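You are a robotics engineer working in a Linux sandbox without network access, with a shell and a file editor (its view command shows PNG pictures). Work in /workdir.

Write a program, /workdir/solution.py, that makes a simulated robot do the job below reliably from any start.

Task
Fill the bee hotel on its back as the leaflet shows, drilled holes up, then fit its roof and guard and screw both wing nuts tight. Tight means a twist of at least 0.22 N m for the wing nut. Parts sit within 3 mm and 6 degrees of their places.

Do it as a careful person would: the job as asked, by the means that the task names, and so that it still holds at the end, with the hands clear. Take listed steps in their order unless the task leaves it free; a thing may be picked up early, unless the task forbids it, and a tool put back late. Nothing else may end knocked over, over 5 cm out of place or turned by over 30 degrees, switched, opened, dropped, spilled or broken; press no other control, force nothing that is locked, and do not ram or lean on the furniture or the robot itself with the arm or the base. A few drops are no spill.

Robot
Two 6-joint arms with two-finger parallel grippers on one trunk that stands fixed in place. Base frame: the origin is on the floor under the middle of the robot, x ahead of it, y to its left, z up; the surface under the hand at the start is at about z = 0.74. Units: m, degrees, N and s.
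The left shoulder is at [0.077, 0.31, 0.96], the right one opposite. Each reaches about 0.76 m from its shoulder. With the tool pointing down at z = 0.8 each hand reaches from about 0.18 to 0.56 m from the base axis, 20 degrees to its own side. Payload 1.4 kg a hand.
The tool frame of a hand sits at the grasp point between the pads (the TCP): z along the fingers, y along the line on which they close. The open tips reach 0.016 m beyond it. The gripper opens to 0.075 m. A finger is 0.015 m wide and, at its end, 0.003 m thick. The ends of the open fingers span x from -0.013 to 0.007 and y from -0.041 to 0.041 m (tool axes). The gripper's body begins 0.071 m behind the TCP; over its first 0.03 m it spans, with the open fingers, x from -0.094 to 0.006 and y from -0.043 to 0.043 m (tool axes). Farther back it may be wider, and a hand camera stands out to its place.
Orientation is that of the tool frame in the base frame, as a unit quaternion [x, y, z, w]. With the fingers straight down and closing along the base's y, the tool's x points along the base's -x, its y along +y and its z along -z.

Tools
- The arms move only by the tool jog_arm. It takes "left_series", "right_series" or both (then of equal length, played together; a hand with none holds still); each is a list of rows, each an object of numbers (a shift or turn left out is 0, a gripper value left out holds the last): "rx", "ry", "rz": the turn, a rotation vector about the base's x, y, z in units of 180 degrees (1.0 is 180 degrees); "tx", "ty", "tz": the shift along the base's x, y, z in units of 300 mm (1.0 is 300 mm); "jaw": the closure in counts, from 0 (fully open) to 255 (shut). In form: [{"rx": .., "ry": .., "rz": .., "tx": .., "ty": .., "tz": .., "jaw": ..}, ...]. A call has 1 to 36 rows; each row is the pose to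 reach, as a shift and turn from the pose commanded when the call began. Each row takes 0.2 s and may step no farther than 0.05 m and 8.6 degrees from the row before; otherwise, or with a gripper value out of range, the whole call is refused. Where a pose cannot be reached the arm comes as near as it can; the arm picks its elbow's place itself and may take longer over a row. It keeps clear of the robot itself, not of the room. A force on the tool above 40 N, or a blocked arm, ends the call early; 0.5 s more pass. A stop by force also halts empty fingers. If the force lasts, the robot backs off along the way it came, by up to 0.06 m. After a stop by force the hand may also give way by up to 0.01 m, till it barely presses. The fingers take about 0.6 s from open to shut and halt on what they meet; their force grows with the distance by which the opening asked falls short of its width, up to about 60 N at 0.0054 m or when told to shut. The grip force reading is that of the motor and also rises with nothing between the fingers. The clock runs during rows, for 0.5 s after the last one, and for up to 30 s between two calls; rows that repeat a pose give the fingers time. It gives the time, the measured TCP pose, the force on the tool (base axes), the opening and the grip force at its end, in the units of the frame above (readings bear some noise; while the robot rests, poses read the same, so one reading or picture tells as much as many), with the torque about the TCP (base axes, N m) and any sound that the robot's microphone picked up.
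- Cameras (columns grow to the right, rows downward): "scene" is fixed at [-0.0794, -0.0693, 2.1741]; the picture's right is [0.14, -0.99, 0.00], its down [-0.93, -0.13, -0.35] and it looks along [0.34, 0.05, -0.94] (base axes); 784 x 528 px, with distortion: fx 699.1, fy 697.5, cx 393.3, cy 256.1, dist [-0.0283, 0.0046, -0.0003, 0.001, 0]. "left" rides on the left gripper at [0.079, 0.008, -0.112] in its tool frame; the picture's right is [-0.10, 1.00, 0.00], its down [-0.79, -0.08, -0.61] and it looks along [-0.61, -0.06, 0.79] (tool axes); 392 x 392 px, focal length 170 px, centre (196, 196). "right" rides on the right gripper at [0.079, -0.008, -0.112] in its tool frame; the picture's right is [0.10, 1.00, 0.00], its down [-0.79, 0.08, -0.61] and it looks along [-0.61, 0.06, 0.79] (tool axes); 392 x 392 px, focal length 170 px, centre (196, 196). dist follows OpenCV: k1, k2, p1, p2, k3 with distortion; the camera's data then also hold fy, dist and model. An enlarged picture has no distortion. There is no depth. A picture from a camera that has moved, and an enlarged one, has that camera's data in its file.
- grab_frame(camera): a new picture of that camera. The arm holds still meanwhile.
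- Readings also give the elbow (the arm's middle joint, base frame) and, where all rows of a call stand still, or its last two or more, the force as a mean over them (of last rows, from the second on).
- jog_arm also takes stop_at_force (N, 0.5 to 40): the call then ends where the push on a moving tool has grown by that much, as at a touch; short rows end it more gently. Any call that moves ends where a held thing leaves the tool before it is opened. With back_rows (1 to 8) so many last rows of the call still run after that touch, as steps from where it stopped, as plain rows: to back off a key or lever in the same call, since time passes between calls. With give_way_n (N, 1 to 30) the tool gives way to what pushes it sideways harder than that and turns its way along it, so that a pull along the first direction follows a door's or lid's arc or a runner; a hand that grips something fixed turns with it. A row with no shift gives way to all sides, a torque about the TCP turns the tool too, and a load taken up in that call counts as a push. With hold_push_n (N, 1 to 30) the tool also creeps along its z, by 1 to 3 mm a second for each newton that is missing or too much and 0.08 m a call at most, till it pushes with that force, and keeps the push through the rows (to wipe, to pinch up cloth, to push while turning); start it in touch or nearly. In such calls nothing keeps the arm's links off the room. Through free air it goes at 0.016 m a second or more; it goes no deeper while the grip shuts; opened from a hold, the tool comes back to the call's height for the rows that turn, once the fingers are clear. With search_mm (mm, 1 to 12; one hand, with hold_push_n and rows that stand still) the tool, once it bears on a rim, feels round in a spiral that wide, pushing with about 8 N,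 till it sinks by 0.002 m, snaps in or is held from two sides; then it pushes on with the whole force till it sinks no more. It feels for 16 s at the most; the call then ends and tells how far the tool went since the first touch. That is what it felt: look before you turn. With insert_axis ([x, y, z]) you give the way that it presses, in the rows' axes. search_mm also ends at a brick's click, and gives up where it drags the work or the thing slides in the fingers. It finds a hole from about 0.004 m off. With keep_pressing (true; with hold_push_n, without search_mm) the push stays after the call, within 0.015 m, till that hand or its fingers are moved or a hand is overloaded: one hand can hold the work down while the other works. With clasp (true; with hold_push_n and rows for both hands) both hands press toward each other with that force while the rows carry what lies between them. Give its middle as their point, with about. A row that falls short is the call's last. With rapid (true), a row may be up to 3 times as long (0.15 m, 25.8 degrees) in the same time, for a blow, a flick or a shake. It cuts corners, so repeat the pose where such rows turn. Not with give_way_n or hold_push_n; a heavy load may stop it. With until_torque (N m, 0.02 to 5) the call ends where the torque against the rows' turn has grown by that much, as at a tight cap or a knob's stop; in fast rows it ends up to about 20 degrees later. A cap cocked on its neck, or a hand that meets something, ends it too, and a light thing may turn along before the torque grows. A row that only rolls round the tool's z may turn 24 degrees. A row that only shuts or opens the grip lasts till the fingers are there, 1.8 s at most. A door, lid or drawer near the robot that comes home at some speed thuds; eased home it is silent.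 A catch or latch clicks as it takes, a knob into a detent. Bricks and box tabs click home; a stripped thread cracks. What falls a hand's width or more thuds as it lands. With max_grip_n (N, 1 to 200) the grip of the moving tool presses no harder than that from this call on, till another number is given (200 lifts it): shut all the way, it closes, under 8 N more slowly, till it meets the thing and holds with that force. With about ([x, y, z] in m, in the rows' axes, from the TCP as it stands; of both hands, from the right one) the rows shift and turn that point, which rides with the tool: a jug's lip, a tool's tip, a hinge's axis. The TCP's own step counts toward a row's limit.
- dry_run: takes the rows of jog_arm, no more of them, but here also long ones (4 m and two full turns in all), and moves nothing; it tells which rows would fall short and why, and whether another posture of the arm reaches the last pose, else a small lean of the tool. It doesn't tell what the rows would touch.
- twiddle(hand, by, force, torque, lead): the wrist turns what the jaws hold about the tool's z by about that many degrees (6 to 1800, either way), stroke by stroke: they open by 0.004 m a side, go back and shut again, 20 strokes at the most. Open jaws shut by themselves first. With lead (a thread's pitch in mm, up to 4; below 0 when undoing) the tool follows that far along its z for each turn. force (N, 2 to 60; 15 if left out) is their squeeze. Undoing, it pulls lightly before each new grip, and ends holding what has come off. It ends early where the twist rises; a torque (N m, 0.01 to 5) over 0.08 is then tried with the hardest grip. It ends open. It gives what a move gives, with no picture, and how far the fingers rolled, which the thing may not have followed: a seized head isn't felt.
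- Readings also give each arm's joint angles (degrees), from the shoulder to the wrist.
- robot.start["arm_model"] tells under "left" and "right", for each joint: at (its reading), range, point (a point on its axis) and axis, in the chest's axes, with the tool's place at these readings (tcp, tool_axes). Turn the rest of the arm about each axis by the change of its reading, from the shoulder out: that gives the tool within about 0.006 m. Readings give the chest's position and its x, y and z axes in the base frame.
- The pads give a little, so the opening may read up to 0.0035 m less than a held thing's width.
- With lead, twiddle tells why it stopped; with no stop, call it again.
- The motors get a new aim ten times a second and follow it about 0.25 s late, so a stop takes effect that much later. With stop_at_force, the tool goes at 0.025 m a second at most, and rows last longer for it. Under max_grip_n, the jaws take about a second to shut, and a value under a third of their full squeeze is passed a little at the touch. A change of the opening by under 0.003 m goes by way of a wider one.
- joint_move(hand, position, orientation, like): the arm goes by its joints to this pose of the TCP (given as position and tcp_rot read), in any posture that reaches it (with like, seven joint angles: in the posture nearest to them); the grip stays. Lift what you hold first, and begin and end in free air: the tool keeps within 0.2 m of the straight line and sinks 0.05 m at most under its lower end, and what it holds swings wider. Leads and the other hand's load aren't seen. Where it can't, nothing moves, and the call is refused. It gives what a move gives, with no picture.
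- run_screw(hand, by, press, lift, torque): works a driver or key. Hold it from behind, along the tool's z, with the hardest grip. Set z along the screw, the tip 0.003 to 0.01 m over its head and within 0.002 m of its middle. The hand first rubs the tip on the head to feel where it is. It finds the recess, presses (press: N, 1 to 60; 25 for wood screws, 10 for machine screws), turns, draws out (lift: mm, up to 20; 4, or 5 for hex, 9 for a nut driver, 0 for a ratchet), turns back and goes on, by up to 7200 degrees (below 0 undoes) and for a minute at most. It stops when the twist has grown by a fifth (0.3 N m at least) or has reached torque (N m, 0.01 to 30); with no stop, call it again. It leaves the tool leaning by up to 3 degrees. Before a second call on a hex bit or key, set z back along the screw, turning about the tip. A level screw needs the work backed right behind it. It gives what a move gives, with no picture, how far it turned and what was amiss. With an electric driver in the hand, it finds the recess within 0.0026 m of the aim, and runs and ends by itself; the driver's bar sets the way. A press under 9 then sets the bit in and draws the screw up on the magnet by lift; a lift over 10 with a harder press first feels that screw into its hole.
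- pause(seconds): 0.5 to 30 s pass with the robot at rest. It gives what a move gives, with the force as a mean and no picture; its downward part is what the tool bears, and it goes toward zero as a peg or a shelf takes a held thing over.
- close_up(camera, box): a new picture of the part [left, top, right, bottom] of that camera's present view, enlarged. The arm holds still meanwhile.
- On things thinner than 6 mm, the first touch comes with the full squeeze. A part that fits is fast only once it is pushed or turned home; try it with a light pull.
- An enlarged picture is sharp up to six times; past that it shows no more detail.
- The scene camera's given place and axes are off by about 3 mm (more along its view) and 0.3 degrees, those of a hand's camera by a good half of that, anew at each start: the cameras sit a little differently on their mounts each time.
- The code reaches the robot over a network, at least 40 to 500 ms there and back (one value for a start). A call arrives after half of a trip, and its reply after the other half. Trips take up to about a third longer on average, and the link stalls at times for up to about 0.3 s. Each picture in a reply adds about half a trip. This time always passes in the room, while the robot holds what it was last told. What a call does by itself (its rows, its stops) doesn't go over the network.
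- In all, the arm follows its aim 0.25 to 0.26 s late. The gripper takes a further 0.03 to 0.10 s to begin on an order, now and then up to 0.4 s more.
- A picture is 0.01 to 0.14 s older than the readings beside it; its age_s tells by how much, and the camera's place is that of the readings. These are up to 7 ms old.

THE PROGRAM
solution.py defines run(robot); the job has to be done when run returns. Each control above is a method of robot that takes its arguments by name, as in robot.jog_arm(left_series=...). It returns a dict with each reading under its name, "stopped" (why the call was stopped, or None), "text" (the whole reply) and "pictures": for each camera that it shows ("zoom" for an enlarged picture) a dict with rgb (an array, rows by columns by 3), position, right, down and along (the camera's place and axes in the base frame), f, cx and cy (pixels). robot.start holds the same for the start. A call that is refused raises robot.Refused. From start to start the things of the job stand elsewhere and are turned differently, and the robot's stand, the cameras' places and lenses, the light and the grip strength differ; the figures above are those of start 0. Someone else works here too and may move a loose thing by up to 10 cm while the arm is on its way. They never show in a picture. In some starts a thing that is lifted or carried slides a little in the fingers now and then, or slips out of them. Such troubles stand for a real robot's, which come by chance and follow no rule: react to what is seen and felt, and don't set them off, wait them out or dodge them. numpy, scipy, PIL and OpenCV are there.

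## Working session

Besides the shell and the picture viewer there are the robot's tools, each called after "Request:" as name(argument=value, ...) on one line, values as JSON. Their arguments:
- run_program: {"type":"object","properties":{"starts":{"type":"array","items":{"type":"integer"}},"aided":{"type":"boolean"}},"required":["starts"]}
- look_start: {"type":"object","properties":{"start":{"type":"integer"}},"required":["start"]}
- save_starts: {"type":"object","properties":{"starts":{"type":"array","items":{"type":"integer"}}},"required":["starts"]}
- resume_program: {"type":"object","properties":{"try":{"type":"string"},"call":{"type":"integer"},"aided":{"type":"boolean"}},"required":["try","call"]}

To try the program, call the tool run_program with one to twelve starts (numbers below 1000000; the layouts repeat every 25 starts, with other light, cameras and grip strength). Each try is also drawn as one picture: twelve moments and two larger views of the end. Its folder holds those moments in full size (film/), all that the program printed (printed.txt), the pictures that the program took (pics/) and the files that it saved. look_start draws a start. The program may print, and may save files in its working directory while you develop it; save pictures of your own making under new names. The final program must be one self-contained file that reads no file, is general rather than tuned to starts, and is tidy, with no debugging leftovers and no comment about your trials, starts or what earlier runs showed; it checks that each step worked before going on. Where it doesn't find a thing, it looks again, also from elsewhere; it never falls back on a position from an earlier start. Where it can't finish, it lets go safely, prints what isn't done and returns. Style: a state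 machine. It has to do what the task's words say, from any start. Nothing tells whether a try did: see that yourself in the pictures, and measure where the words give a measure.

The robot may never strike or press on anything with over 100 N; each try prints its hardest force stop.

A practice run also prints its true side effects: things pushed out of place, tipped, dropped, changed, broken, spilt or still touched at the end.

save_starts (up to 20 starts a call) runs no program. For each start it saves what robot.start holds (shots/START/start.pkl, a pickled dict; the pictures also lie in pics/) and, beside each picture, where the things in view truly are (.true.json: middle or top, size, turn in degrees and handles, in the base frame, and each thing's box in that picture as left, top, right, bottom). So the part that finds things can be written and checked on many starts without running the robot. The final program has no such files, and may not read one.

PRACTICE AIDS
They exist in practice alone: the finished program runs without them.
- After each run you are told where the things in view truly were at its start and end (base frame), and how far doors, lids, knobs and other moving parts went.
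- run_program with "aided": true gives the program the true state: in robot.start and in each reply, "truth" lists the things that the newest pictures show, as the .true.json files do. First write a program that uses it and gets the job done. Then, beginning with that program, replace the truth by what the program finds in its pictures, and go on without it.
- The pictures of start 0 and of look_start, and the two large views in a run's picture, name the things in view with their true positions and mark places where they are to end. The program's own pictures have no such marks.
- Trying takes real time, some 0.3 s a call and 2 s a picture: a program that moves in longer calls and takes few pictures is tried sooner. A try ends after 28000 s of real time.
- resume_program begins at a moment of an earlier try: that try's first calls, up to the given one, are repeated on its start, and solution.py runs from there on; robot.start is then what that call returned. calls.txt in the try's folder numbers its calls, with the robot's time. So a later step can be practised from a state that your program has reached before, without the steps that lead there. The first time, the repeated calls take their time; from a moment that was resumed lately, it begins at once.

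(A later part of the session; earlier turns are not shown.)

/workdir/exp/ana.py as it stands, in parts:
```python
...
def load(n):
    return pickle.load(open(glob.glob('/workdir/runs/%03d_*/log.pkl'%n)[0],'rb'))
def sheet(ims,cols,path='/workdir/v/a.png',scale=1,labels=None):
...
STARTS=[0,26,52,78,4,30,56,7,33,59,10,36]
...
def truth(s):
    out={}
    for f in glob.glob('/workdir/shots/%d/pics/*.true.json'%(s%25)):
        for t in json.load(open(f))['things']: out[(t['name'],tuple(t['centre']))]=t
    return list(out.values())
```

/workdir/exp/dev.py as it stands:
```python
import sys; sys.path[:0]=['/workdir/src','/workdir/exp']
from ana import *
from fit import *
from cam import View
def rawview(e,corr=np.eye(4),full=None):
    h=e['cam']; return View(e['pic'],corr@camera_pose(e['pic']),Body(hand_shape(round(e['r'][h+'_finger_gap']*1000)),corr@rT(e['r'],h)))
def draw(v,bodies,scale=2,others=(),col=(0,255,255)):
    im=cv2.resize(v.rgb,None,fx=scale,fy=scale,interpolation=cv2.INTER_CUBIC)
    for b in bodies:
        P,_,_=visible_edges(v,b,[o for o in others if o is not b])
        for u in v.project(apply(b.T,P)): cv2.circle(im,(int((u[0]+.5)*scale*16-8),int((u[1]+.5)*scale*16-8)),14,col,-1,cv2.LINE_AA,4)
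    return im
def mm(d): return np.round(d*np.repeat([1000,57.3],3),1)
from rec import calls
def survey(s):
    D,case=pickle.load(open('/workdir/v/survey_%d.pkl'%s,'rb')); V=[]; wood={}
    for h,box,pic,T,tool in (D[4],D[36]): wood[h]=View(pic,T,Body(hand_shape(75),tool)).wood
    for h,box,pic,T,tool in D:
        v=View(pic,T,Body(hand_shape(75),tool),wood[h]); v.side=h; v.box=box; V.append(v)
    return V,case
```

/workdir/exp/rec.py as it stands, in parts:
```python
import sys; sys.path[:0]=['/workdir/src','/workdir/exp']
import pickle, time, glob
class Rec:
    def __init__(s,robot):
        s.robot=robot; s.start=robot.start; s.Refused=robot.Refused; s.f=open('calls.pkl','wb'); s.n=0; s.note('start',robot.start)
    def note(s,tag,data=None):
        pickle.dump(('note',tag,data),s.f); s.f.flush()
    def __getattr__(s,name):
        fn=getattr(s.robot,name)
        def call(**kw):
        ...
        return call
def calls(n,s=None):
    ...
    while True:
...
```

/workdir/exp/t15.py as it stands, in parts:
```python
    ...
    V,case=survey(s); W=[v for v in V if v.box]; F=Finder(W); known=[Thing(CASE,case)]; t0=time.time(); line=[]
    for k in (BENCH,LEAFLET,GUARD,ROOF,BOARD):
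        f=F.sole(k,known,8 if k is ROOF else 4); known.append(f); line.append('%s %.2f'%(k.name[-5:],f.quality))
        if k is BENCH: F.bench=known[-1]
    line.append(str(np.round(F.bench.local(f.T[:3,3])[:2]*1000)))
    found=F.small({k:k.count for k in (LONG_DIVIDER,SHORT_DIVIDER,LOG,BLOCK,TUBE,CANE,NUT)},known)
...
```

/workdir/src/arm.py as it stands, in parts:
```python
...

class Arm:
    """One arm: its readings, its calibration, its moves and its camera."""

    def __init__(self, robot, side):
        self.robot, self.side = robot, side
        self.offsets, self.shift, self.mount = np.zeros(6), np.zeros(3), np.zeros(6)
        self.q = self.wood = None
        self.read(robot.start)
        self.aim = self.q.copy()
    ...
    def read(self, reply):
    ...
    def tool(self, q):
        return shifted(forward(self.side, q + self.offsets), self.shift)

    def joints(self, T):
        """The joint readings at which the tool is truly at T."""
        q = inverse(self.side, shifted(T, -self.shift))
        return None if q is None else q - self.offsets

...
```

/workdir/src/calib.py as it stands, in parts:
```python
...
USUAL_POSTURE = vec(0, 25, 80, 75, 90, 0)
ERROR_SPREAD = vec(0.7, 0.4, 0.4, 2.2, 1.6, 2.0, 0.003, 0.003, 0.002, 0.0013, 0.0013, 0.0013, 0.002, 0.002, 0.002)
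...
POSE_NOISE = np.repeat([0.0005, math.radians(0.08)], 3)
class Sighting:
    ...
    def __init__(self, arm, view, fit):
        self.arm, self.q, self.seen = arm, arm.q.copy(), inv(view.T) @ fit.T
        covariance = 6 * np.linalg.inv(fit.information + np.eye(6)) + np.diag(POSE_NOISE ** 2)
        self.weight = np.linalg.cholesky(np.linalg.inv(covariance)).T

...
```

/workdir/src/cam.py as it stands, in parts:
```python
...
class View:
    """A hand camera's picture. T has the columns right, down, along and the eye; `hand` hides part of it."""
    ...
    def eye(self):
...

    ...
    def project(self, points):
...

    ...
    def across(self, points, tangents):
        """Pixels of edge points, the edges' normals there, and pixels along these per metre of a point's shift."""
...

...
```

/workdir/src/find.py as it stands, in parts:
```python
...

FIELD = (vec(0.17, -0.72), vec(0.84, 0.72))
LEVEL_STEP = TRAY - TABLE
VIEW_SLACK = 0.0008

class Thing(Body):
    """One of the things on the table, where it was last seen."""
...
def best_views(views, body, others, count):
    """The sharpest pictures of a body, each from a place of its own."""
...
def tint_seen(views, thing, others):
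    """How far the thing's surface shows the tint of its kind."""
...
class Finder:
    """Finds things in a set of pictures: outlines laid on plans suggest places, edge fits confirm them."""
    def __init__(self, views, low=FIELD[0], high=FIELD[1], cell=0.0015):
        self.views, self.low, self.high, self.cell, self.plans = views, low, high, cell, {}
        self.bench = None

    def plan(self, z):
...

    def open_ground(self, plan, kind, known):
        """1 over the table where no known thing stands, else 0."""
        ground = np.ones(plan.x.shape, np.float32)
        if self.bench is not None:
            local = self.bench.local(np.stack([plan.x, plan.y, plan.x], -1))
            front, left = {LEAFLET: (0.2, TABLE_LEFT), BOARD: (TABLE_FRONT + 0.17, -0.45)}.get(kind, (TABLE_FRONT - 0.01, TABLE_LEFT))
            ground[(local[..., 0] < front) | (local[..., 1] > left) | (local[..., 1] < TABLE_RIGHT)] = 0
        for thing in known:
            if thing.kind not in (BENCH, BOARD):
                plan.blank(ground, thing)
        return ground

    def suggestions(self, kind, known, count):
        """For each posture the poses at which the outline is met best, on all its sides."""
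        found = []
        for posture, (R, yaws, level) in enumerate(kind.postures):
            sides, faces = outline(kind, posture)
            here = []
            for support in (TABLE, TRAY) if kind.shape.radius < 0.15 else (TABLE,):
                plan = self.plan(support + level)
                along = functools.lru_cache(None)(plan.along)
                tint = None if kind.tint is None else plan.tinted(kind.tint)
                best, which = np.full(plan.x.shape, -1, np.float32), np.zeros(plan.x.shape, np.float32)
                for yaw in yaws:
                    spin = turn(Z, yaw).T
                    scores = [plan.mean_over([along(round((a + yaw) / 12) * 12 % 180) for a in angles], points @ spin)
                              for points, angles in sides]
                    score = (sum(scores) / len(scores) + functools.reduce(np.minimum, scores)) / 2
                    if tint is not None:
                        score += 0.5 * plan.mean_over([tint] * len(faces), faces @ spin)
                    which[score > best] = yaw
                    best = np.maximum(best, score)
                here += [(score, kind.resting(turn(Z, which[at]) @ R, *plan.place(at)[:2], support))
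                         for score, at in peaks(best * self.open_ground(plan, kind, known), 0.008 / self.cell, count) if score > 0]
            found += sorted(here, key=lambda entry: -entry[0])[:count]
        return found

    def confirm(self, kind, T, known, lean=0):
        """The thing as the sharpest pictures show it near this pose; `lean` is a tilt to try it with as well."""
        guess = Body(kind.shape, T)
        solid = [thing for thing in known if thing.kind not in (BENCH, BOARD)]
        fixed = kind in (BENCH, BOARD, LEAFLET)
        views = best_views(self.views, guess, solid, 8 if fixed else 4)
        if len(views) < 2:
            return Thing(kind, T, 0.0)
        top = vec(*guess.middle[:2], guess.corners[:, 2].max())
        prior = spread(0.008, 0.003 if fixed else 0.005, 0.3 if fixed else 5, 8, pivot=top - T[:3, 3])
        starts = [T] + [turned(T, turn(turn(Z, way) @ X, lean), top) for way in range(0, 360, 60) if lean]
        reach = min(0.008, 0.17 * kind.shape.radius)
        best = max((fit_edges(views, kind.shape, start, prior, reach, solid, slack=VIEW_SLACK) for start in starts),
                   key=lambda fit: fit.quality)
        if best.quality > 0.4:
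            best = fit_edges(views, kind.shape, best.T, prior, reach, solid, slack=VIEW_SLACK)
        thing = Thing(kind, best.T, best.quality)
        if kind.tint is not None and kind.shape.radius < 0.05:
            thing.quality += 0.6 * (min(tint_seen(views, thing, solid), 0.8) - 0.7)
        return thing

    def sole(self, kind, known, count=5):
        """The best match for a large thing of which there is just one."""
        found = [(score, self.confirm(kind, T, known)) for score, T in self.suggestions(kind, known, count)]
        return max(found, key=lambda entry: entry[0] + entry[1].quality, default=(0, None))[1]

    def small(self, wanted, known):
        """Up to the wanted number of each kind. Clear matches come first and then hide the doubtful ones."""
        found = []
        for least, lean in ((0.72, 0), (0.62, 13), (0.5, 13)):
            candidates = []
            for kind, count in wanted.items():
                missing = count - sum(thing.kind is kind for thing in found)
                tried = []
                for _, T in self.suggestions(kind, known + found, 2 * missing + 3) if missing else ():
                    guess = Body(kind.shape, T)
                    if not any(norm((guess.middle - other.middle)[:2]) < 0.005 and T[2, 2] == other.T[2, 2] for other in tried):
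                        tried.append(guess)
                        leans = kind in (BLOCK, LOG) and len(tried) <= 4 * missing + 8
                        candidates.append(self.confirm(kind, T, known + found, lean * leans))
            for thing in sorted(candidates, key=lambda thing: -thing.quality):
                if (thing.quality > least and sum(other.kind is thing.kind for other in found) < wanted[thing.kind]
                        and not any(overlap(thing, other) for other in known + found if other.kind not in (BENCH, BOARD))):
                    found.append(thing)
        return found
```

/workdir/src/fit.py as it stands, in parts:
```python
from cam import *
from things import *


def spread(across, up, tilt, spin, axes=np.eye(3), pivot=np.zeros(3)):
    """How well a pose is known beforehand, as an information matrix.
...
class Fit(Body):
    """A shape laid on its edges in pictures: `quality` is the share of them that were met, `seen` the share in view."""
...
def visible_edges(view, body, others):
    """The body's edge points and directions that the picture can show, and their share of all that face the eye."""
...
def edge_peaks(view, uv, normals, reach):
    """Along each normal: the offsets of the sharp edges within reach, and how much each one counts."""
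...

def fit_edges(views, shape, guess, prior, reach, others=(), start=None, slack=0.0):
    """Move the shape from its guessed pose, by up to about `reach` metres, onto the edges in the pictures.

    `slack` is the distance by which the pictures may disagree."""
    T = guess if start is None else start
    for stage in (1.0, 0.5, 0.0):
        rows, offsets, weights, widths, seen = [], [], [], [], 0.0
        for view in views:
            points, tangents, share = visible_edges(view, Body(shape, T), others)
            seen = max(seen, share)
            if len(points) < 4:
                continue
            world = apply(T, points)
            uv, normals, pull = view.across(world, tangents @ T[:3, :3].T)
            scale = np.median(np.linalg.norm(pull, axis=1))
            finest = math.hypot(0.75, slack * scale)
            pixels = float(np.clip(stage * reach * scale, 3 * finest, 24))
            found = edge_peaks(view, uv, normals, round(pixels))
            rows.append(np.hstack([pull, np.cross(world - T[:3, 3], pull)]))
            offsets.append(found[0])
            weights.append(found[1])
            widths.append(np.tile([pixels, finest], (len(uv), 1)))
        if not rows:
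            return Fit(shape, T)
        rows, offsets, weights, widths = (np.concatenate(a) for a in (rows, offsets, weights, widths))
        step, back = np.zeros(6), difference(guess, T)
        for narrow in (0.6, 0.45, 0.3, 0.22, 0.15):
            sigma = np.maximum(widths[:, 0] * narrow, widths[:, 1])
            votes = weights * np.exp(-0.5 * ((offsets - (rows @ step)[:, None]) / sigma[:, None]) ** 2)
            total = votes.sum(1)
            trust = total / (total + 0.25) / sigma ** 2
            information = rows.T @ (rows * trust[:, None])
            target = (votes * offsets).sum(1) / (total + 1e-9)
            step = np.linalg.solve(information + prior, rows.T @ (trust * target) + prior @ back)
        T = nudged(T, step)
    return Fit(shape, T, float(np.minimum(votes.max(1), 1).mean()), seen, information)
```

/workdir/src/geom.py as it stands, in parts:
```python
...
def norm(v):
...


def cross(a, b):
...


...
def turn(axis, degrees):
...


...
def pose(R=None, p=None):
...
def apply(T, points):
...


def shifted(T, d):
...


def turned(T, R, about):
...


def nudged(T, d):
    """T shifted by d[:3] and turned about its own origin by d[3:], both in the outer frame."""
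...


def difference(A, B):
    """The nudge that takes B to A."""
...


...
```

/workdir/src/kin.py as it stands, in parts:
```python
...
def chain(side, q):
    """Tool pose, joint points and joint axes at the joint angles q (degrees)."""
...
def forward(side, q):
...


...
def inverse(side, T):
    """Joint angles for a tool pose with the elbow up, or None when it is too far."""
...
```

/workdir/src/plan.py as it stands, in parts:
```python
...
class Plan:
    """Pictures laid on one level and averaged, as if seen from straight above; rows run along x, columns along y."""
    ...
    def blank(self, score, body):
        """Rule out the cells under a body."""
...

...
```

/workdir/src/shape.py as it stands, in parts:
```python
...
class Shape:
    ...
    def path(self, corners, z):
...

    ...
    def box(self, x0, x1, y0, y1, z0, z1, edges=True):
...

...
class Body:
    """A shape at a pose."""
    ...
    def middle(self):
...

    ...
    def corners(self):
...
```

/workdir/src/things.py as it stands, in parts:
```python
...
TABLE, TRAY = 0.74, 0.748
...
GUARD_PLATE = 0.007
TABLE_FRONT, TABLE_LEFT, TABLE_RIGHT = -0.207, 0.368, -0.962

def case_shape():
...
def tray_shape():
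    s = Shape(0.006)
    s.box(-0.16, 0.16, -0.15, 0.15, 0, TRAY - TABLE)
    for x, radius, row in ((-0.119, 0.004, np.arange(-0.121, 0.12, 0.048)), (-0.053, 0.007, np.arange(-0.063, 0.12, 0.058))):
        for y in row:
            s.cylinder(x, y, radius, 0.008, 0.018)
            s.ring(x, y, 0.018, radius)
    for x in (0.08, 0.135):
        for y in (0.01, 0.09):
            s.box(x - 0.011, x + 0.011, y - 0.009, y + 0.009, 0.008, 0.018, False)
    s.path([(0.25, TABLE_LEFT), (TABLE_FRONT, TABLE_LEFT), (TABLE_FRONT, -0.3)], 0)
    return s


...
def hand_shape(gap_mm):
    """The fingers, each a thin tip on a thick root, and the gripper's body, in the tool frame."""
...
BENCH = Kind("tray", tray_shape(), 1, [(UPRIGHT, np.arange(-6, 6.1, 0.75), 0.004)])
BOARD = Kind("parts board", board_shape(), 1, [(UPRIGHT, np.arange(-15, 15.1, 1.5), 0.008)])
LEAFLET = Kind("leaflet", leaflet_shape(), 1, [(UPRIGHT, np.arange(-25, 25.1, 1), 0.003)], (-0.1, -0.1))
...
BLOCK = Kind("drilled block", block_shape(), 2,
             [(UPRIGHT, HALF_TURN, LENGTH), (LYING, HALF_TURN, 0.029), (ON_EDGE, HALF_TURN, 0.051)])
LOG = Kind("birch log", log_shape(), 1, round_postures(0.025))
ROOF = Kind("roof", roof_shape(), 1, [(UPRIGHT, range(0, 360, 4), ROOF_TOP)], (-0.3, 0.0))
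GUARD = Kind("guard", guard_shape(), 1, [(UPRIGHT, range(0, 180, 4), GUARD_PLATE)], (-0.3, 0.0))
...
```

View /workdir/v/a.png

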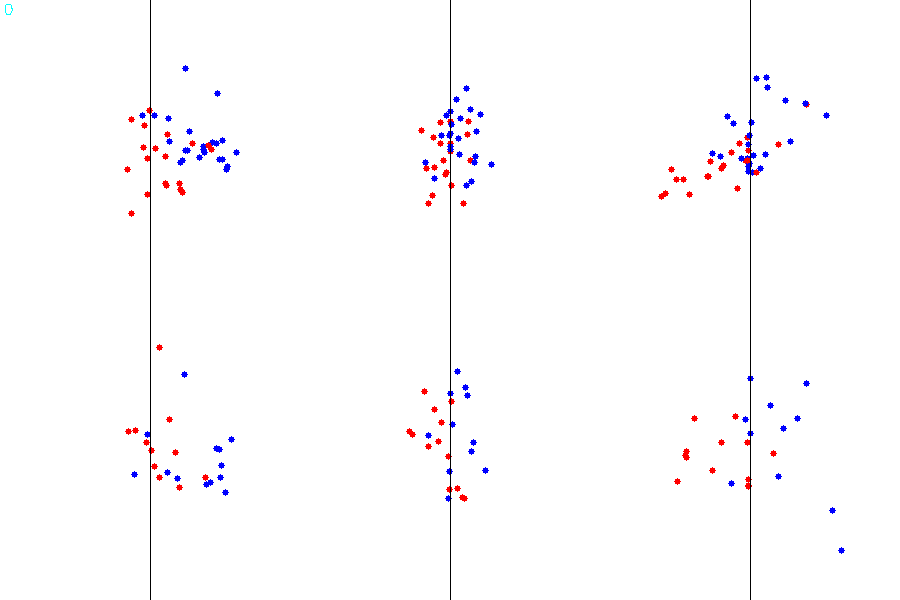

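```bash
cd /workdir/exp; export OMP_NUM_THREADS=1; cat > t16.py <<'E'
from dev import *
from find import *
ims=[]
for s,k,c in ((59,CANE,(.283,.355,.769)),(59,CANE,(.581,0,.769)),(26,CANE,(.231,.398,.769)),(52,CANE,(.301,.252,.769)),(33,TUBE,(.727,.362,.769)),(56,LOG,(.778,.269,.769))):
    V,case=survey(s); W=[v for v in V if v.box]; c=vec(*c); p=Plan(W,.798,c[:2]-.06,c[:2]+.06,.0015)
    ims.append(cv2.resize((np.clip(p.colour**2*1.25,0,1)*255).astype(np.uint8)[::-1,::-1],(200,200)))
    b=Body(k.shape,pose(None,c-.029*Z)); vs=best_views(W,b,[],4)
    for v in (vs+[vs[0]]*4)[:4]:
        u=(v.project(c)*2).astype(int); im=np.pad(draw(v,[b],2),((100,100),(100,100),(0,0))); ims.append(im[u[1]:u[1]+200,u[0]:u[0]+200])
    print(s,len(vs),Finder(W).confirm(k,b.T,[]).quality)
sheet(ims,5,scale=.9)
E
python3 t16.py
```

```text
59 3 0.502888733892058
59 4 0.8208603076627652
26 1 0.0
52 4 0.6874633634978325
33 3 0.8640780777724814
56 3 0.7391176205484233
```

View /workdir/v/a.png

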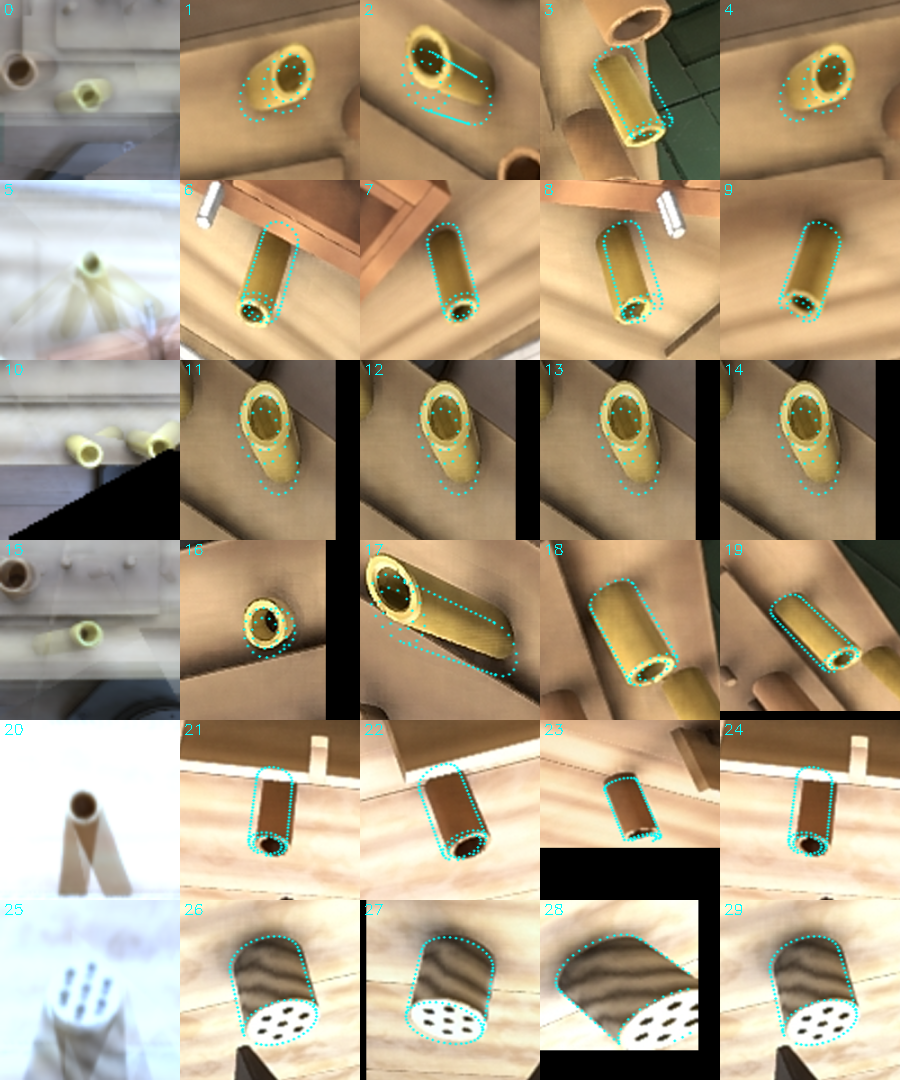

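```bash
cd /workdir/exp; export OMP_NUM_THREADS=1; cat > t16.py <<'E'
from dev import *
from find import *
np.set_printoptions(precision=1,suppress=True)
for s in (59,52):
    V,case=survey(s); t=[t for t in truth(s) if t['name']=='hotel case'][0]; Rz=turn(Z,t['yaw']); W=pose(Rz,vec(*t['centre'][:2],.74)-Rz@vec(0,.0045,0)); print(s,'case err',mm(difference(case,W)))
    cal=pickle.load(open('/workdir/v/cal_%d.pkl'%s,'rb'))[0]
    for h in cal: print(h,cal[h][0],cal[h][1]*1000,cal[h][2]*1000)
    for i in range(0,64,4):
        vs=V[i:i+4]; f=fit_edges(vs,CASE.shape,case,spread(.02,.02,3,3),.01); f=fit_edges(vs,CASE.shape,case,spread(.02,.02,3,3),.004,start=f.T)
        if f.seen>.6: print(i//4,'%.2f'%f.quality,mm(difference(f.T,case)),inverse(vs[0].side,vs[0].hand.T).round(),mm(difference(vs[3].T,vs[0].T))[:3])
E
python3 t16.py
```

```text
59 case err [ 2.5 -0.5  0.9  0.   0.  -0.5]
left [-0.3  0.2  0.5 -1.2  0.1  1.4] [-3.1 -0.9  3.1] [ 0.1 -2.3  0.   0.6 -1.   0.6]
right [-0.5 -0.1  0.2  2.6 -1.   1.7] [12.1 -1.8 -2.3] [-1.6  1.5  0.6  1.6 -1.6 -0.3]
1 0.86 [-2.6  0.9 -1.7 -0.1  0.4 -0.3] [34. 38. 54. 83. 90.  0.] [ 0.1  0.  -0. ]
2 0.88 [-0.5  0.5 -0.8 -0.   0.2 -0.1] [39. 34. 58. 63. 90.  0.] [0. 0. 0.]
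7 0.56 [  3.5 -24.3 -22.2  -3.    1.6  -1.9] [ 4. 22. 81. 82. 90. -0.] [-0.  0. -0.]
8 0.84 [-1.2 -0.8 -0.8 -0.1  0.6  0. ] [55. 31. 68. 85. 90. -2.] [0.  0.1 0. ]
9 0.87 [-0.3  0.  -0.2  0.   0.2  0. ] [35. 41. 49. 84. 90. -1.] [-0.  0.  0.]
15 0.86 [-3.8 -0.7 -1.3 -0.   0.5  0.2] [ 6. 25. 77. 83. 90.  0.] [0. 0. 0.]
52 case err [2.2 0.1 0.8 0.  0.  0.8]
left [ 0.1 -0.1  0.1  0.2  2.4 -1.4] [-0.  -5.5 -0.2] [ 0.5 -1.5 -0.5  1.9  0.2  0.6]
right [-0.6  0.4  0.3 -1.5 -0.3 -4.5] [-3.7  3.8  3.6] [-1.4  0.1  0.1  0.7 -1.  -0.3]
0 0.92 [-2.8  0.9 -0.6 -0.   0.5 -0.2] [55. 31. 68. 86. 90. -0.] [0. 0. 0.]
1 0.90 [-0.6  0.4 -0.3 -0.1  0.1 -0.1] [35. 40. 51. 84. 90. -1.] [0. 0. 0.]
2 0.93 [ 0.4 -0.6  0.3 -0.1  0.  -0. ] [40. 36. 56. 64. 90. -0.] [-0.1  0.   0.1]
3 0.90 [ 0.1  1.2 -1.5  0.1  0.  -0. ] [12. 35. 56. 64. 91. -1.] [-0. -0. -0.]
7 0.91 [-5.1  0.9 -2.6  0.2  0.6 -0.1] [ 5. 22. 80. 82. 90. -0.] [ 0.  0. -0.]
9 0.87 [-1.9  0.8 -1.8  0.1  0.2  0.3] [35. 39. 52. 84. 90.  0.] [ 0.1 -0.  -0. ]
10 0.89 [ 0.7  0.1 -0.6  0.1 -0.1  0.1] [40. 35. 57. 63. 90.  1.] [ 0.  0. -0.]
15 0.55 [  1.8  21.8 -21.8   3.7   4.    1.5] [ 5. 22. 81. 82. 89.  0.] [0. 0. 0.]
```

```bash
cd /workdir/exp; export OMP_NUM_THREADS=1; cat > t19.py <<'E'
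from dev import *
from calib import *
import os
np.set_printoptions(precision=2,suppress=True)
S=case_shape()
class R: pass
if not os.path.exists('/workdir/v/sight.pkl'):
  out={}
  for s in STARTS:
    C=calls(15,s); r=R(); r.start=C[0][2]; A={h:Arm(r,h) for h in ARM_BASE}; cal,case,_=pickle.load(open('/workdir/v/cal_%d.pkl'%s,'rb')); L=[]
    for h,a in A.items(): a.offsets,a.shift,a.mount=cal[h][:3]
    for (h,q,*_),pic in [(b[2],a[2]['pictures']['zoom']) for a,b in zip(C,C[1:]) if b[0]=='note' and b[1]=='calib']:
        a=A[h]; a.q=q; v=View(pic,a.T@nudged(a.camera,a.mount),Body(hand_shape(75),a.T))
        f=fit_edges([v],S,case,spread(.02,.02,4,4),.004)
        if f.quality>.7: L.append((h,q,inv(v.T)@f.T,f.information))
    V,_=survey(s)
    for i in range(0,64,4):
        vs=V[i:i+4]; f=fit_edges(vs,S,case,spread(.005,.005,1,1),.008); f=fit_edges(vs,S,case,spread(.02,.02,3,3),.003,start=f.T)
        if f.seen>.7 and f.quality>.8: L.append((vs[0].side,A[vs[0].side].joints(vs[0].hand.T),inv(vs[0].T)@f.T,f.information/2))
    out[s]=({h:cal[h][3] for h in A},case,L)
  cal,case,_=pickle.load(open('/workdir/v/cal_7.pkl','rb'))
  out[107]=({h:cal[h][3] for h in A},case,[(h,q,seen,info) for h,q0,q,seen,info,ql in [c[2] for c in calls(18) if c[0]=='note' and c[1]=='s']])
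  pickle.dump(out,open('/workdir/v/sight.pkl','wb'))
D=pickle.load(open('/workdir/v/sight.pkl','rb'))
# linearised: residual r = J_own x + sum_k g_k * feature_k
def lin(s):
    cams,case,L=D[s]; cal=pickle.load(open('/workdir/v/cal_%d.pkl'%(s%100),'rb'))[0]; rows=[]
    for h,q,seen,info in L:
        off,sh,mo=cal[h][:3]
        def C(y):
            o=off+y[:6]; return shifted(forward(h,q+o),sh+y[6:9]-(forward(h,USUAL_POSTURE+o)-forward(h,USUAL_POSTURE+off))[:3,3])@nudged(cams[h],mo+y[9:])@seen
        c0=C(np.zeros(15)); J=np.stack([difference(C(e*ERROR_SPREAD*.01),c0)*100 for e in np.eye(15)],1)
        W=np.linalg.cholesky(np.linalg.inv(6*np.linalg.inv(info+np.eye(6))+np.diag(POSE_NOISE**2))).T
        Jf=np.zeros((6,34)); k=4+15*(h=='right'); Jf[:,k:k+15]=J; Jf[[0,1,2,5],[0,1,2,3]]=-vec(.05,.05,.002,.2)
        T,P,A=chain(h,q+off); Jq=np.vstack([np.cross(A,c0[:3,3]-P).T,A.T])*math.pi/180
        rows.append((W@difference(c0,case),W@Jf,W@Jq,T,P,A,h,q))
    x0=np.r_[np.zeros(4),*[np.r_[cal[h][0],np.zeros(3),cal[h][2]]/ERROR_SPREAD for h in ('left','right')]]
    return rows,x0
LIN={s:lin(s) for s in D}
def solve(feat,keys):
    H=0;g=0;c=0;n=0
    for s in keys:
        rows,x0=LIN[s]; r=np.concatenate([x[0] for x in rows]+[x0]); J=np.vstack([x[1] for x in rows]+[np.eye(34)])
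        F=np.vstack([x[2]@feat(*x[3:]) for x in rows]); F=np.vstack([F,np.zeros((34,F.shape[1]))])
        Pj=np.eye(len(r))-J@np.linalg.pinv(J); r=Pj@r; F=Pj@F; H=H+F.T@F; g=g+F.T@r; c+=r@r; n+=len(r)
    k=-np.linalg.solve(H+np.eye(len(H))*1e-3,g); return c/n,(c+g@k)/n,k
def tq(T,P,A,cx,cz=-.12): c=apply(T,vec(cx,0,cz)); return np.array([A[j]@cross(c-P[j],-Z) for j in range(6)])
for keys in (STARTS,[107]):
  for cx in (-.04,-.03,-.02,-.01):
    for w in (.005,.015,.04):
        print(cx,w,*np.round(solve(lambda T,P,A,h,q:np.diag(np.tanh(tq(T,P,A,cx)/w))[:,3:],keys)[:2],3),solve(lambda T,P,A,h,q:np.diag(np.tanh(tq(T,P,A,cx)/w))[:,3:],keys)[2])
  print('flex',solve(lambda T,P,A,h,q:np.diag(tq(T,P,A,-.03)*10)[:,1:],keys))
E
python3 t19.py
```

```text
-0.04 0.005 1.425 1.076 [ 0.22 -0.01 -0.02]
-0.04 0.015 1.425 1.035 [ 0.3   0.   -0.03]
-0.04 0.04 1.425 1.088 [0.42 0.03 0.25]
-0.03 0.005 1.425 1.104 [ 0.19 -0.01 -0.01]
-0.03 0.015 1.425 1.06 [ 0.25 -0.   -0.  ]
-0.03 0.04 1.425 1.096 [ 0.36 -0.01  0.06]
-0.02 0.005 1.425 1.17 [ 0.15 -0.04 -0.01]
-0.02 0.015 1.425 1.126 [ 0.2  -0.03  0.  ]
-0.02 0.04 1.425 1.117 [ 0.32 -0.04  0.03]
-0.01 0.005 1.425 1.218 [ 0.14 -0.03  0.  ]
-0.01 0.015 1.425 1.182 [ 0.18 -0.05  0.01]
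-0.01 0.04 1.425 1.15 [ 0.28 -0.06  0.02]
flex (np.float64(1.424679564038341), np.float64(1.0668522560078582), array([ 0.13, -0.03,  0.63, -0.  ,  0.02]))
-0.04 0.005 1.023 0.948 [0.11 0.02 0.21]
-0.04 0.015 1.023 0.954 [ 0.14 -0.01  0.58]
-0.04 0.04 1.023 0.97 [ 0.15 -0.04  1.53]
-0.03 0.005 1.023 0.951 [0.08 0.01 0.1 ]
-0.03 0.015 1.023 0.956 [ 0.1  -0.    0.18]
-0.03 0.04 1.023 0.97 [ 0.13 -0.04  0.44]
-0.02 0.005 1.023 0.961 [0.06 0.01 0.09]
-0.02 0.015 1.023 0.964 [ 0.08 -0.    0.13]
-0.02 0.04 1.023 0.973 [ 0.11 -0.03  0.26]
-0.01 0.005 1.023 0.975 [0.04 0.   0.08]
-0.01 0.015 1.023 0.973 [ 0.06 -0.    0.11]
-0.01 0.04 1.023 0.978 [ 0.08 -0.02  0.19]
flex (np.float64(1.022846090393006), np.float64(0.9688266974518729), array([ 0.08, -0.05,  0.24, -0.11,  1.11]))
```

```bash
cd /workdir; export OMP_NUM_THREADS=1; python3 - <<'E'
s=open('src/arm.py').read()
s=s.replace('''        return shifted(forward(self.side, q + self.offsets), self.shift)''','''        return shifted(forward(self.side, q + self.offsets + wrist_play(q + self.offsets)), self.shift)''')
s=s.replace("return None if q is None else q - self.offsets","return None if q is None else q - wrist_play(q) - self.offsets")
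s=s.replace('''class Arm:''','''def wrist_play(q):
    """The hand's weight takes up the play of the fourth joint."""
    return vec(0, 0, 0, 0.27 * math.tanh((179 - q[1] - q[2] - q[3]) / 7), 0, 0)


class Arm:''',1)
open('src/arm.py','w').write(s)
s=open('src/find.py').read()
s=s.replace("FIELD = (vec(0.17, -0.72), vec(0.84, 0.72))","FIELD = (vec(0.17, -0.74), vec(0.87, 0.74))")
open('src/find.py','w').write(s)
E
cd exp; python3 t9.py | cut -c1-40;  python3 t15.py 0 26 52 78 4 30 > /tmp/a.txt & python3 t15.py 56 7 33 59 10 36; wait; cat /tmp/a.txt
```

```text
0 [1.1 1.  1.4 0.2] [1.5 0.7 0.4 0.4 0.6
26 [0.4 1.4 1.  0.6] [0.6 0.5 0.4 0.6 0.
52 [1.1 0.1 0.9 0.8] [0.7 0.3 0.6 0.5 0.
78 [1.3 1.3 0.8 0.1] [1.4 0.7 1.  0.7 1.
4 [ 0.8 -0.5  0.2 -0.4] [0.9 0.9 1.  0.8
30 [1.7 0.4 1.  0.5] [1.6 0.5 1.1 1.3 0.
56 [-0.3  0.3  1.4 -0.1] [1.1 0.8 0.4 0.
7 [ 1.2 -0.   1.  -0.2] [0.7 0.9 1.  0.6
33 [0.9 1.1 0.9 0.4] [0.9 0.5 0.6 1.  0.
59 [ 1.5 -0.4  1.  -0.4] [1.2 0.6 0.6 0.
10 [2.1 0.1 1.  0.3] [1.  0.6 0.9 0.8 0.
36 [ 1.3 -0.8  0.9 -0.3] [1.3 1.2 1.7 1.
56 tray 0.61 aflet 0.44 guard 0.78 roof 0.91 board 0.71 [   4. -590.] min q 0.50 17 38s
    long divider [0.605, 0.29, 0.777] 0 [ -3.   2. -14.] 8 q0.60
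    birch log [0.778, 0.269, 0.769] 0 [-218. -948.    6.] 3 q0.50
7 tray 0.58 aflet 0.75 guard 0.67 roof 0.88 board 0.59 [  -5. -600.] min q 0.58 17 35s
    short divider [0.5, 0.29, 0.777] 0 [ 0.  1. -6.] 1 q0.66
    nesting tube [0.566, 0.041, 0.751] 90 [ 3.  2. -6.] 89 q0.65
33 tray 0.62 aflet 0.68 guard 0.66 roof 0.64 board 0.55 [  -9. -550.] min q 0.73 15 35s
    bamboo cane [0.524, 0.42, 0.777] 0 [  5.   5. -14.] 2 q1.02
    nesting tube [0.727, 0.362, 0.769] 0 [-146. -163.    6.] 0 q0.91
    drilled block [0.539, 0.563, 0.769] 0 [-1.  6. -1.] 1 q0.94
59 tray 0.50 aflet 0.71 guard 0.81 roof 0.89 board 0.51 [  40. -593.] min q 0.56 15 44s
   none long divider [0.605, 0.29, 0.777] 0
    short divider [0.55, 0.29, 0.777] 0 [-1.  2. -8.] 1 q0.66
    bamboo cane [0.581, -0.001, 0.769] 0 [  44. -156.   -0.] 1 q0.82
    bamboo cane [0.507, 0.223, 0.777] 0 [  3.   2. -10.] 1 q0.61
    nesting tube [0.384, 0.316, 0.777] 0 [-4.  0. -5.] 1 q0.56
10 tray 0.61 aflet 0.73 guard 0.64 roof 0.60 board 0.64 [ -13. -572.] min q 0.62 17 39s
    long divider [0.605, 0.34, 0.777] 0 [  1.   4. -10.] 5 q0.62
    short divider [0.55, 0.34, 0.777] 0 [ 1.  3. -8.] 1 q0.76
    drilled block [0.559, 0.484, 0.755] 90 [-1.  6. -3.] 89 q0.81
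    birch log [0.49, 0.275, 0.777] 0 [ 0.  0. -6.] 1 q0.73
36 tray 0.56 aflet 0.74 guard 0.82 roof 0.79 board 0.67 [ -15. -607.] min q 0.52 16 39s
    long divider [0.605, 0.29, 0.777] 0 [-3.  4. -7.] 1 q0.63
    short divider [0.55, 0.29, 0.777] 0 [-3.  4. -8.] 2 q0.69
    bamboo cane [0.803, 0.216, 0.769] 0 [-224. -179.   -3.] 2 q0.78
    bamboo cane [0.472, 0.462, 0.769] 0 [-6.  4.  2.] 2 q0.72
    bamboo cane [0.332, 0.274, 0.777] 0 [ 1.  1. -8.] 4 q0.52
    nesting tube [0.437, 0.374, 0.777] 0 [-4.  2. -5.] 2 q0.68
    drilled block [0.495, 0.402, 0.775] 16 [-6.  3. -3.] 15 q0.76
    birch log [0.66, 0.205, 0.773] 11 [ 2.  3. -6.] 9 q0.63
0 tray 0.53 aflet 0.78 guard 0.71 roof 0.63 board 0.56 [ -11. -618.] min q 0.56 15 46s
26 tray 0.65 aflet 0.87 guard 0.68 roof 0.75 board 0.59 [   6. -591.] min q 0.64 16 34s
    bamboo cane [0.231, 0.398, 0.769] 0 [  2. -46.  -1.] 1 q0.99
52 tray 0.66 aflet 0.79 guard 0.62 roof 0.62 board 0.52 [  -3. -593.] min q 0.53 17 32s
    long divider [0.605, 0.39, 0.777] 0 [ 1.  3. -8.] 6 q0.71
    bamboo cane [0.579, 0.458, 0.777] 0 [ 2.  4. -7.] 4 q0.86
    nesting tube [0.48, 0.529, 0.751] 90 [-9. -4. 17.] 77 q0.53
    nesting tube [0.339, 0.301, 0.777] 0 [-1. -3. -8.] 1 q0.71
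78 tray 0.63 aflet 0.86 guard 0.58 roof 0.82 board 0.69 [   1. -593.] min q 0.61 17 40s
    long divider [0.605, 0.34, 0.777] 0 [ -1.   4. -13.] 3 q0.61
    bamboo cane [0.374, 0.419, 0.777] 0 [-1.  2. -6.] 1 q0.86
    nesting tube [0.316, 0.097, 0.769] 0 [ 0. -1.  1.] 5 q0.75
    drilled block [0.393, 0.307, 0.777] 0 [ 0.  2. -7.] 3 q0.62
4 tray 0.60 aflet 0.82 guard 0.71 roof 0.77 board 0.39 [  35. -600.] min q 0.69 16 35s
    long divider [0.605, 0.39, 0.777] 0 [ 4.  3. -4.] 2 q0.79
    short divider [0.55, 0.39, 0.777] 0 [ 4.  3. -5.] 1 q0.83
    bamboo cane [0.499, 0.558, 0.769] 0 [ 2.  8. -2.] 2 q1.01
    bamboo cane [0.559, 0.264, 0.777] 0 [ 3.  1. -5.] 3 q0.85
    bamboo cane [0.514, 0.249, 0.777] 0 [ 3.  1. -6.] 1 q0.84
    nesting tube [0.492, 0.144, 0.751] 90 [ 2.  1. -6.] 90 q0.78
    nesting tube [0.702, 0.323, 0.769] 0 [ 9.  2. -6.] 0 q0.84
30 tray 0.60 aflet 0.84 guard 0.67 roof 0.50 board 0.69 [  -4. -593.] min q 0.61 17 38s
    long divider [0.605, 0.34, 0.777] 0 [ 1.  4. -5.] 1 q0.71
    short divider [0.55, 0.34, 0.777] 0 [  2.   3. -10.] 3 q0.68
    bamboo cane [0.542, 0.475, 0.748] 90 [-7.  0. 12.] 88 q0.67
    bamboo cane [0.543, 0.228, 0.777] 0 [ 1.  2. -7.] 2 q0.74
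    nesting tube [0.416, 0.378, 0.777] 0 [-0.  1. -8.] 1 q0.77
    nesting tube [0.693, 0.384, 0.769] 0 [ 1.  6. -5.] 2 q0.78
    nesting tube [0.561, 0.147, 0.777] 0 [ 4.  1. -4.] 2 q0.78
```

```bash
cd /workdir; export OMP_NUM_THREADS=1; python3 - <<'E'
s=open('src/fit.py').read()
i=s.index('def fit_edges')
s=s[:i]+'''def fit_edges(views, shape, guess, prior, reach, others=(), start=None, slack=0.0):
    """Move the shape from its guessed pose, by up to about `reach` metres, onto the edges in the pictures.

    `slack` is the distance by which each picture may be off to the side."""
    T, asides = guess if start is None else start, np.zeros(2 * len(views))
    belief = np.eye(6 + len(asides))
    belief[:6, :6] = prior
    for stage in (1.0, 0.5, 0.0):
        rows, offsets, weights, widths, seen = [], [], [], [], 0.0
        for k, view in enumerate(views):
            points, tangents, share = visible_edges(view, Body(shape, T), others)
            seen = max(seen, share)
            if len(points) < 4:
                continue
            world = apply(T, points)
            uv, normals, pull = view.across(world, tangents @ T[:3, :3].T)
            scale = np.median(np.linalg.norm(pull, axis=1))
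            finest = math.hypot(0.75, 0.25 * slack * scale)
            pixels = float(np.clip(stage * reach * scale, 3 * finest, 24))
            found = edge_peaks(view, uv + slack * scale * asides[2 * k:2 * k + 2], normals, round(pixels))
            own = np.zeros((len(uv), len(asides)))
            own[:, 2 * k:2 * k + 2] = slack * scale * normals
            rows.append(np.hstack([pull, np.cross(world - T[:3, 3], pull), own]))
            offsets.append(found[0])
            weights.append(found[1])
            widths.append(np.tile([pixels, finest], (len(uv), 1)))
        if not rows:
            return Fit(shape, T)
        rows, offsets, weights, widths = (np.concatenate(a) for a in (rows, offsets, weights, widths))
        step, back = np.zeros(len(belief)), np.append(difference(guess, T), -asides)
        for narrow in (0.6, 0.45, 0.3, 0.22, 0.15):
            sigma = np.maximum(widths[:, 0] * narrow, widths[:, 1])
            votes = weights * np.exp(-0.5 * ((offsets - (rows @ step)[:, None]) / sigma[:, None]) ** 2)
            total = votes.sum(1)
            trust = total / (total + 0.25) / sigma ** 2 / EDGE_SHARING
            information = rows.T @ (rows * trust[:, None])
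            target = (votes * offsets).sum(1) / (total + 1e-9)
            step = np.linalg.solve(information + belief, rows.T @ (trust * target) + belief @ back)
        T, asides = nudged(T, step[:6]), asides + step[6:]
    return Fit(shape, T, float(np.minimum(votes.max(1), 1).mean()), seen, information[:6, :6])
'''
s=s.replace("from cam import *\nfrom things import *\n","from cam import *\n\nEDGE_SHARING = 4\n")
open('src/fit.py','w').write(s)
s=open('src/calib.py').read()
s=s.replace("6 * np.linalg.inv(fit.information","1.5 * np.linalg.inv(fit.information")
open('src/calib.py','w').write(s)

s=open('src/find.py').read()
s=s.replace("VIEW_SLACK = 0.0008","VIEW_SLACK = 0.0015")
s=s.replace("        self.bench = None\n","        self.bench, self.boards = None, []\n")
i=s.index('    def confirm'); j=s.index('    def sole')
s=s[:i]+'''    def confirm(self, kind, T, known, leans=False):
        """The thing as the sharpest pictures show it near this pose: flat on what is under it, or else tilted."""
        guess = Body(kind.shape, T)
        solid = [thing for thing in known if thing.kind not in (BENCH, BOARD)]
        fixed = kind in (BENCH, BOARD, LEAFLET)
        views = best_views(self.views, guess, solid, 8 if fixed else 4)
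        if len(views) < 2:
            return Thing(kind, T, 0.0)
        reach = min(0.008, 0.2 * kind.shape.radius)
        top = vec(*guess.middle[:2], guess.corners[:, 2].max())

        def fitted(start, up, tilt):
            prior = spread(0.008, up, tilt, 8, pivot=top - T[:3, 3])
            fit = fit_edges(views, kind.shape, start, prior, reach, solid, slack=VIEW_SLACK)
            return fit_edges(views, kind.shape, start, prior, reach, solid, fit.T, VIEW_SLACK) if fit.quality > 0.4 else fit

        best = fitted(T, 0.0007, 0.3)
        if not fixed and best.quality > 0.3:
            tilts = [turn(turn(Z, way) @ X, 13) for way in range(0, 360, 60) if leans]
            tilted = max((fitted(turned(best.T, R, top), 0.004, 6) for R in [np.eye(3)] + tilts), key=lambda fit: fit.quality)
            if tilted.quality > best.quality + 0.06:
                best = tilted
        thing = Thing(kind, best.T, best.quality * min(1.0, best.seen / 0.5))
        if kind.tint is not None and kind.shape.radius < 0.05:
            thing.quality += 0.6 * (min(tint_seen(views, thing, solid), 0.8) - 0.7)
        return thing

'''+s[j:]
s=s.replace('''    def open_ground(self, plan, kind, known):
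        """1 over the table where no known thing stands, else 0."""
        ground = np.ones(plan.x.shape, np.float32)
        if self.bench is not None:
            local = self.bench.local(np.stack([plan.x, plan.y, plan.x], -1))
            front, left = {LEAFLET: (0.2, TABLE_LEFT), BOARD: (TABLE_FRONT + 0.17, -0.45)}.get(kind, (TABLE_FRONT - 0.01, TABLE_LEFT))
            ground[(local[..., 0] < front) | (local[..., 1] > left) | (local[..., 1] < TABLE_RIGHT)] = 0
        for thing in known:
            if thing.kind not in (BENCH, BOARD):
                plan.blank(ground, thing)
        return ground
''','''    def open_ground(self, plan, kind, support, known):
        """1 where the thing's middle may be when it rests at this height, else 0."""
        ground = np.ones(plan.x.shape, np.float32)
        inside = np.full(plan.x.shape, -1.0)
        for thing in known:
            if thing.kind not in (BENCH, BOARD):
                plan.blank(ground, thing)
                continue
            x, y, _ = np.moveaxis(thing.local(np.stack([plan.x, plan.y, plan.x], -1)), -1, 0)
            inside = np.maximum(inside, np.minimum(TRAY_HALF[0] - np.abs(x), TRAY_HALF[1] - np.abs(y)))
            if thing.kind is BENCH:
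                front, left = {LEAFLET: (0.2, TABLE_LEFT), BOARD: (TABLE_FRONT + 0.17, -0.45)}.get(kind, (TABLE_FRONT, TABLE_LEFT))
                ground[(x < front - 0.005) | (y > left) | (y < TABLE_RIGHT)] = 0
        return ground * (inside > -0.6 * kind.shape.radius if support == TRAY else inside < 0.3 * kind.shape.radius)
''')
s=s.replace("self.open_ground(plan, kind, known)","self.open_ground(plan, kind, support, known)")
s=s.replace("        self.bench, self.boards = None, []\n","")
s=s.replace("for least, lean in ((0.72, 0), (0.62, 13), (0.5, 13)):","for least, more in ((0.74, 3), (0.64, 6), (0.54, 10)):")
s=s.replace("2 * missing + 3) if missing","2 * missing + more) if missing")
s=s.replace("leans = kind in (BLOCK, LOG) and len(tried) <= 4 * missing + 8","leans = kind in (BLOCK, LOG) and more > 3 and len(tried) <= missing + 3").replace("lean * leans))","leans))")
open('src/find.py','w').write(s)
s=open('src/things.py').read()
s=s.replace("TABLE_FRONT, TABLE_LEFT","TRAY_HALF = (0.16, 0.15)\nTABLE_FRONT, TABLE_LEFT",1).replace("s.box(-0.16, 0.16, -0.15, 0.15, 0, TRAY - TABLE)","s.box(-TRAY_HALF[0], TRAY_HALF[0], -TRAY_HALF[1], TRAY_HALF[1], 0, TRAY - TABLE)")
open('src/things.py','w').write(s)
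s=open('exp/t15.py').read()
s=s.replace("        if k is BENCH: F.bench=known[-1]\n","").replace("F.bench.local","known[1].local").replace("(BENCH,LEAFLET,GUARD,ROOF,BOARD)","(BENCH,LEAFLET,BOARD,GUARD,ROOF)").replace("f.T[:3,3])[:2]","known[3].T[:3,3])[:2]")
open('exp/t15.py','w').write(s)
E
cd exp; python3 t15.py 0 26 52 78 4 30 > /tmp/a.txt & python3 t15.py 56 7 33 59 10 36; wait; cat /tmp/a.txt
```

```text
56 tray 0.57 aflet 0.47 board 0.66 guard 0.87 roof 0.88 [   3. -588.] min q 0.80 16 35s
   none birch log [0.778, 0.269, 0.769] 0
7 tray 0.56 aflet 0.91 board 0.51 guard 0.92 roof 0.88 [  -5. -600.] min q 0.64 17 37s
    bamboo cane [0.582, 0.203, 0.777] 0 [ 5.  4. -8.] 0 q0.86
    bamboo cane [0.553, -0.107, 0.769] 0 [ 5. -0. -5.] 1 q0.93
    nesting tube [0.679, 0.282, 0.769] 0 [ 5.  5. -6.] 1 q0.93
33 tray 0.57 aflet 0.79 board 0.59 guard 0.86 roof 0.85 [ -10. -550.] min q 0.65 16 36s
    bamboo cane [0.474, 0.484, 0.777] 0 [ 1.  7. -8.] 0 q0.92
    bamboo cane [0.524, 0.42, 0.777] 0 [ 2.  4. -6.] 1 q0.97
    nesting tube [0.727, 0.362, 0.769] 0 [-146. -163.    7.] 0 q0.88
59 tray 0.52 aflet 0.85 board 0.60 guard 0.86 roof 0.91 [   2. -594.] min q 0.59 16 44s
10 tray 0.53 aflet 0.90 board 0.60 guard 0.83 roof 0.88 [ -13. -570.] min q 0.59 17 37s
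36 tray 0.57 aflet 0.89 board 0.59 guard 0.90 roof 0.74 [ -14. -607.] min q 0.66 17 33s
    short divider [0.55, 0.29, 0.777] 0 [-4.  3. -4.] 1 q0.89
    bamboo cane [0.803, 0.216, 0.769] 0 [-3.  5. -0.] 0 q0.66
    birch log [0.66, 0.205, 0.773] 11 [ 0.  3. -5.] 11 q0.77
0 tray 0.59 aflet 0.97 board 0.49 guard 0.82 roof 0.78 [ -13. -619.] min q 0.69 16 39s
26 tray 0.64 aflet 0.94 board 0.61 guard 0.91 roof 0.89 [  -1. -592.] min q 0.79 16 35s
    bamboo cane [0.231, 0.398, 0.769] 0 [  3. -46.  -0.] 0 q0.97
52 tray 0.60 aflet 0.90 board 0.56 guard 0.80 roof 0.92 [  -4. -591.] min q 0.71 16 37s
78 tray 0.57 aflet 0.88 board 0.60 guard 0.85 roof 0.87 [   1. -594.] min q 0.73 16 37s
   none long divider [0.605, 0.34, 0.777] 0
4 tray 0.58 aflet 0.89 board 0.67 guard 0.90 roof 0.90 [ -12. -600.] min q 0.56 17 37s
    bamboo cane [0.499, 0.558, 0.769] 0 [ 4.  8. -4.] 2 q1.01
    nesting tube [0.702, 0.323, 0.769] 0 [ 6.  2. -4.] 0 q0.97
30 tray 0.57 aflet 0.87 board 0.62 guard 0.88 roof 0.50 [  -4. -589.] min q 0.66 16 37s
    nesting tube [0.693, 0.384, 0.769] 0 [ 3.  6. -6.] 1 q0.94
    nesting tube [0.561, 0.147, 0.777] 0 [ 3.  0. -5.] 1 q0.90
```

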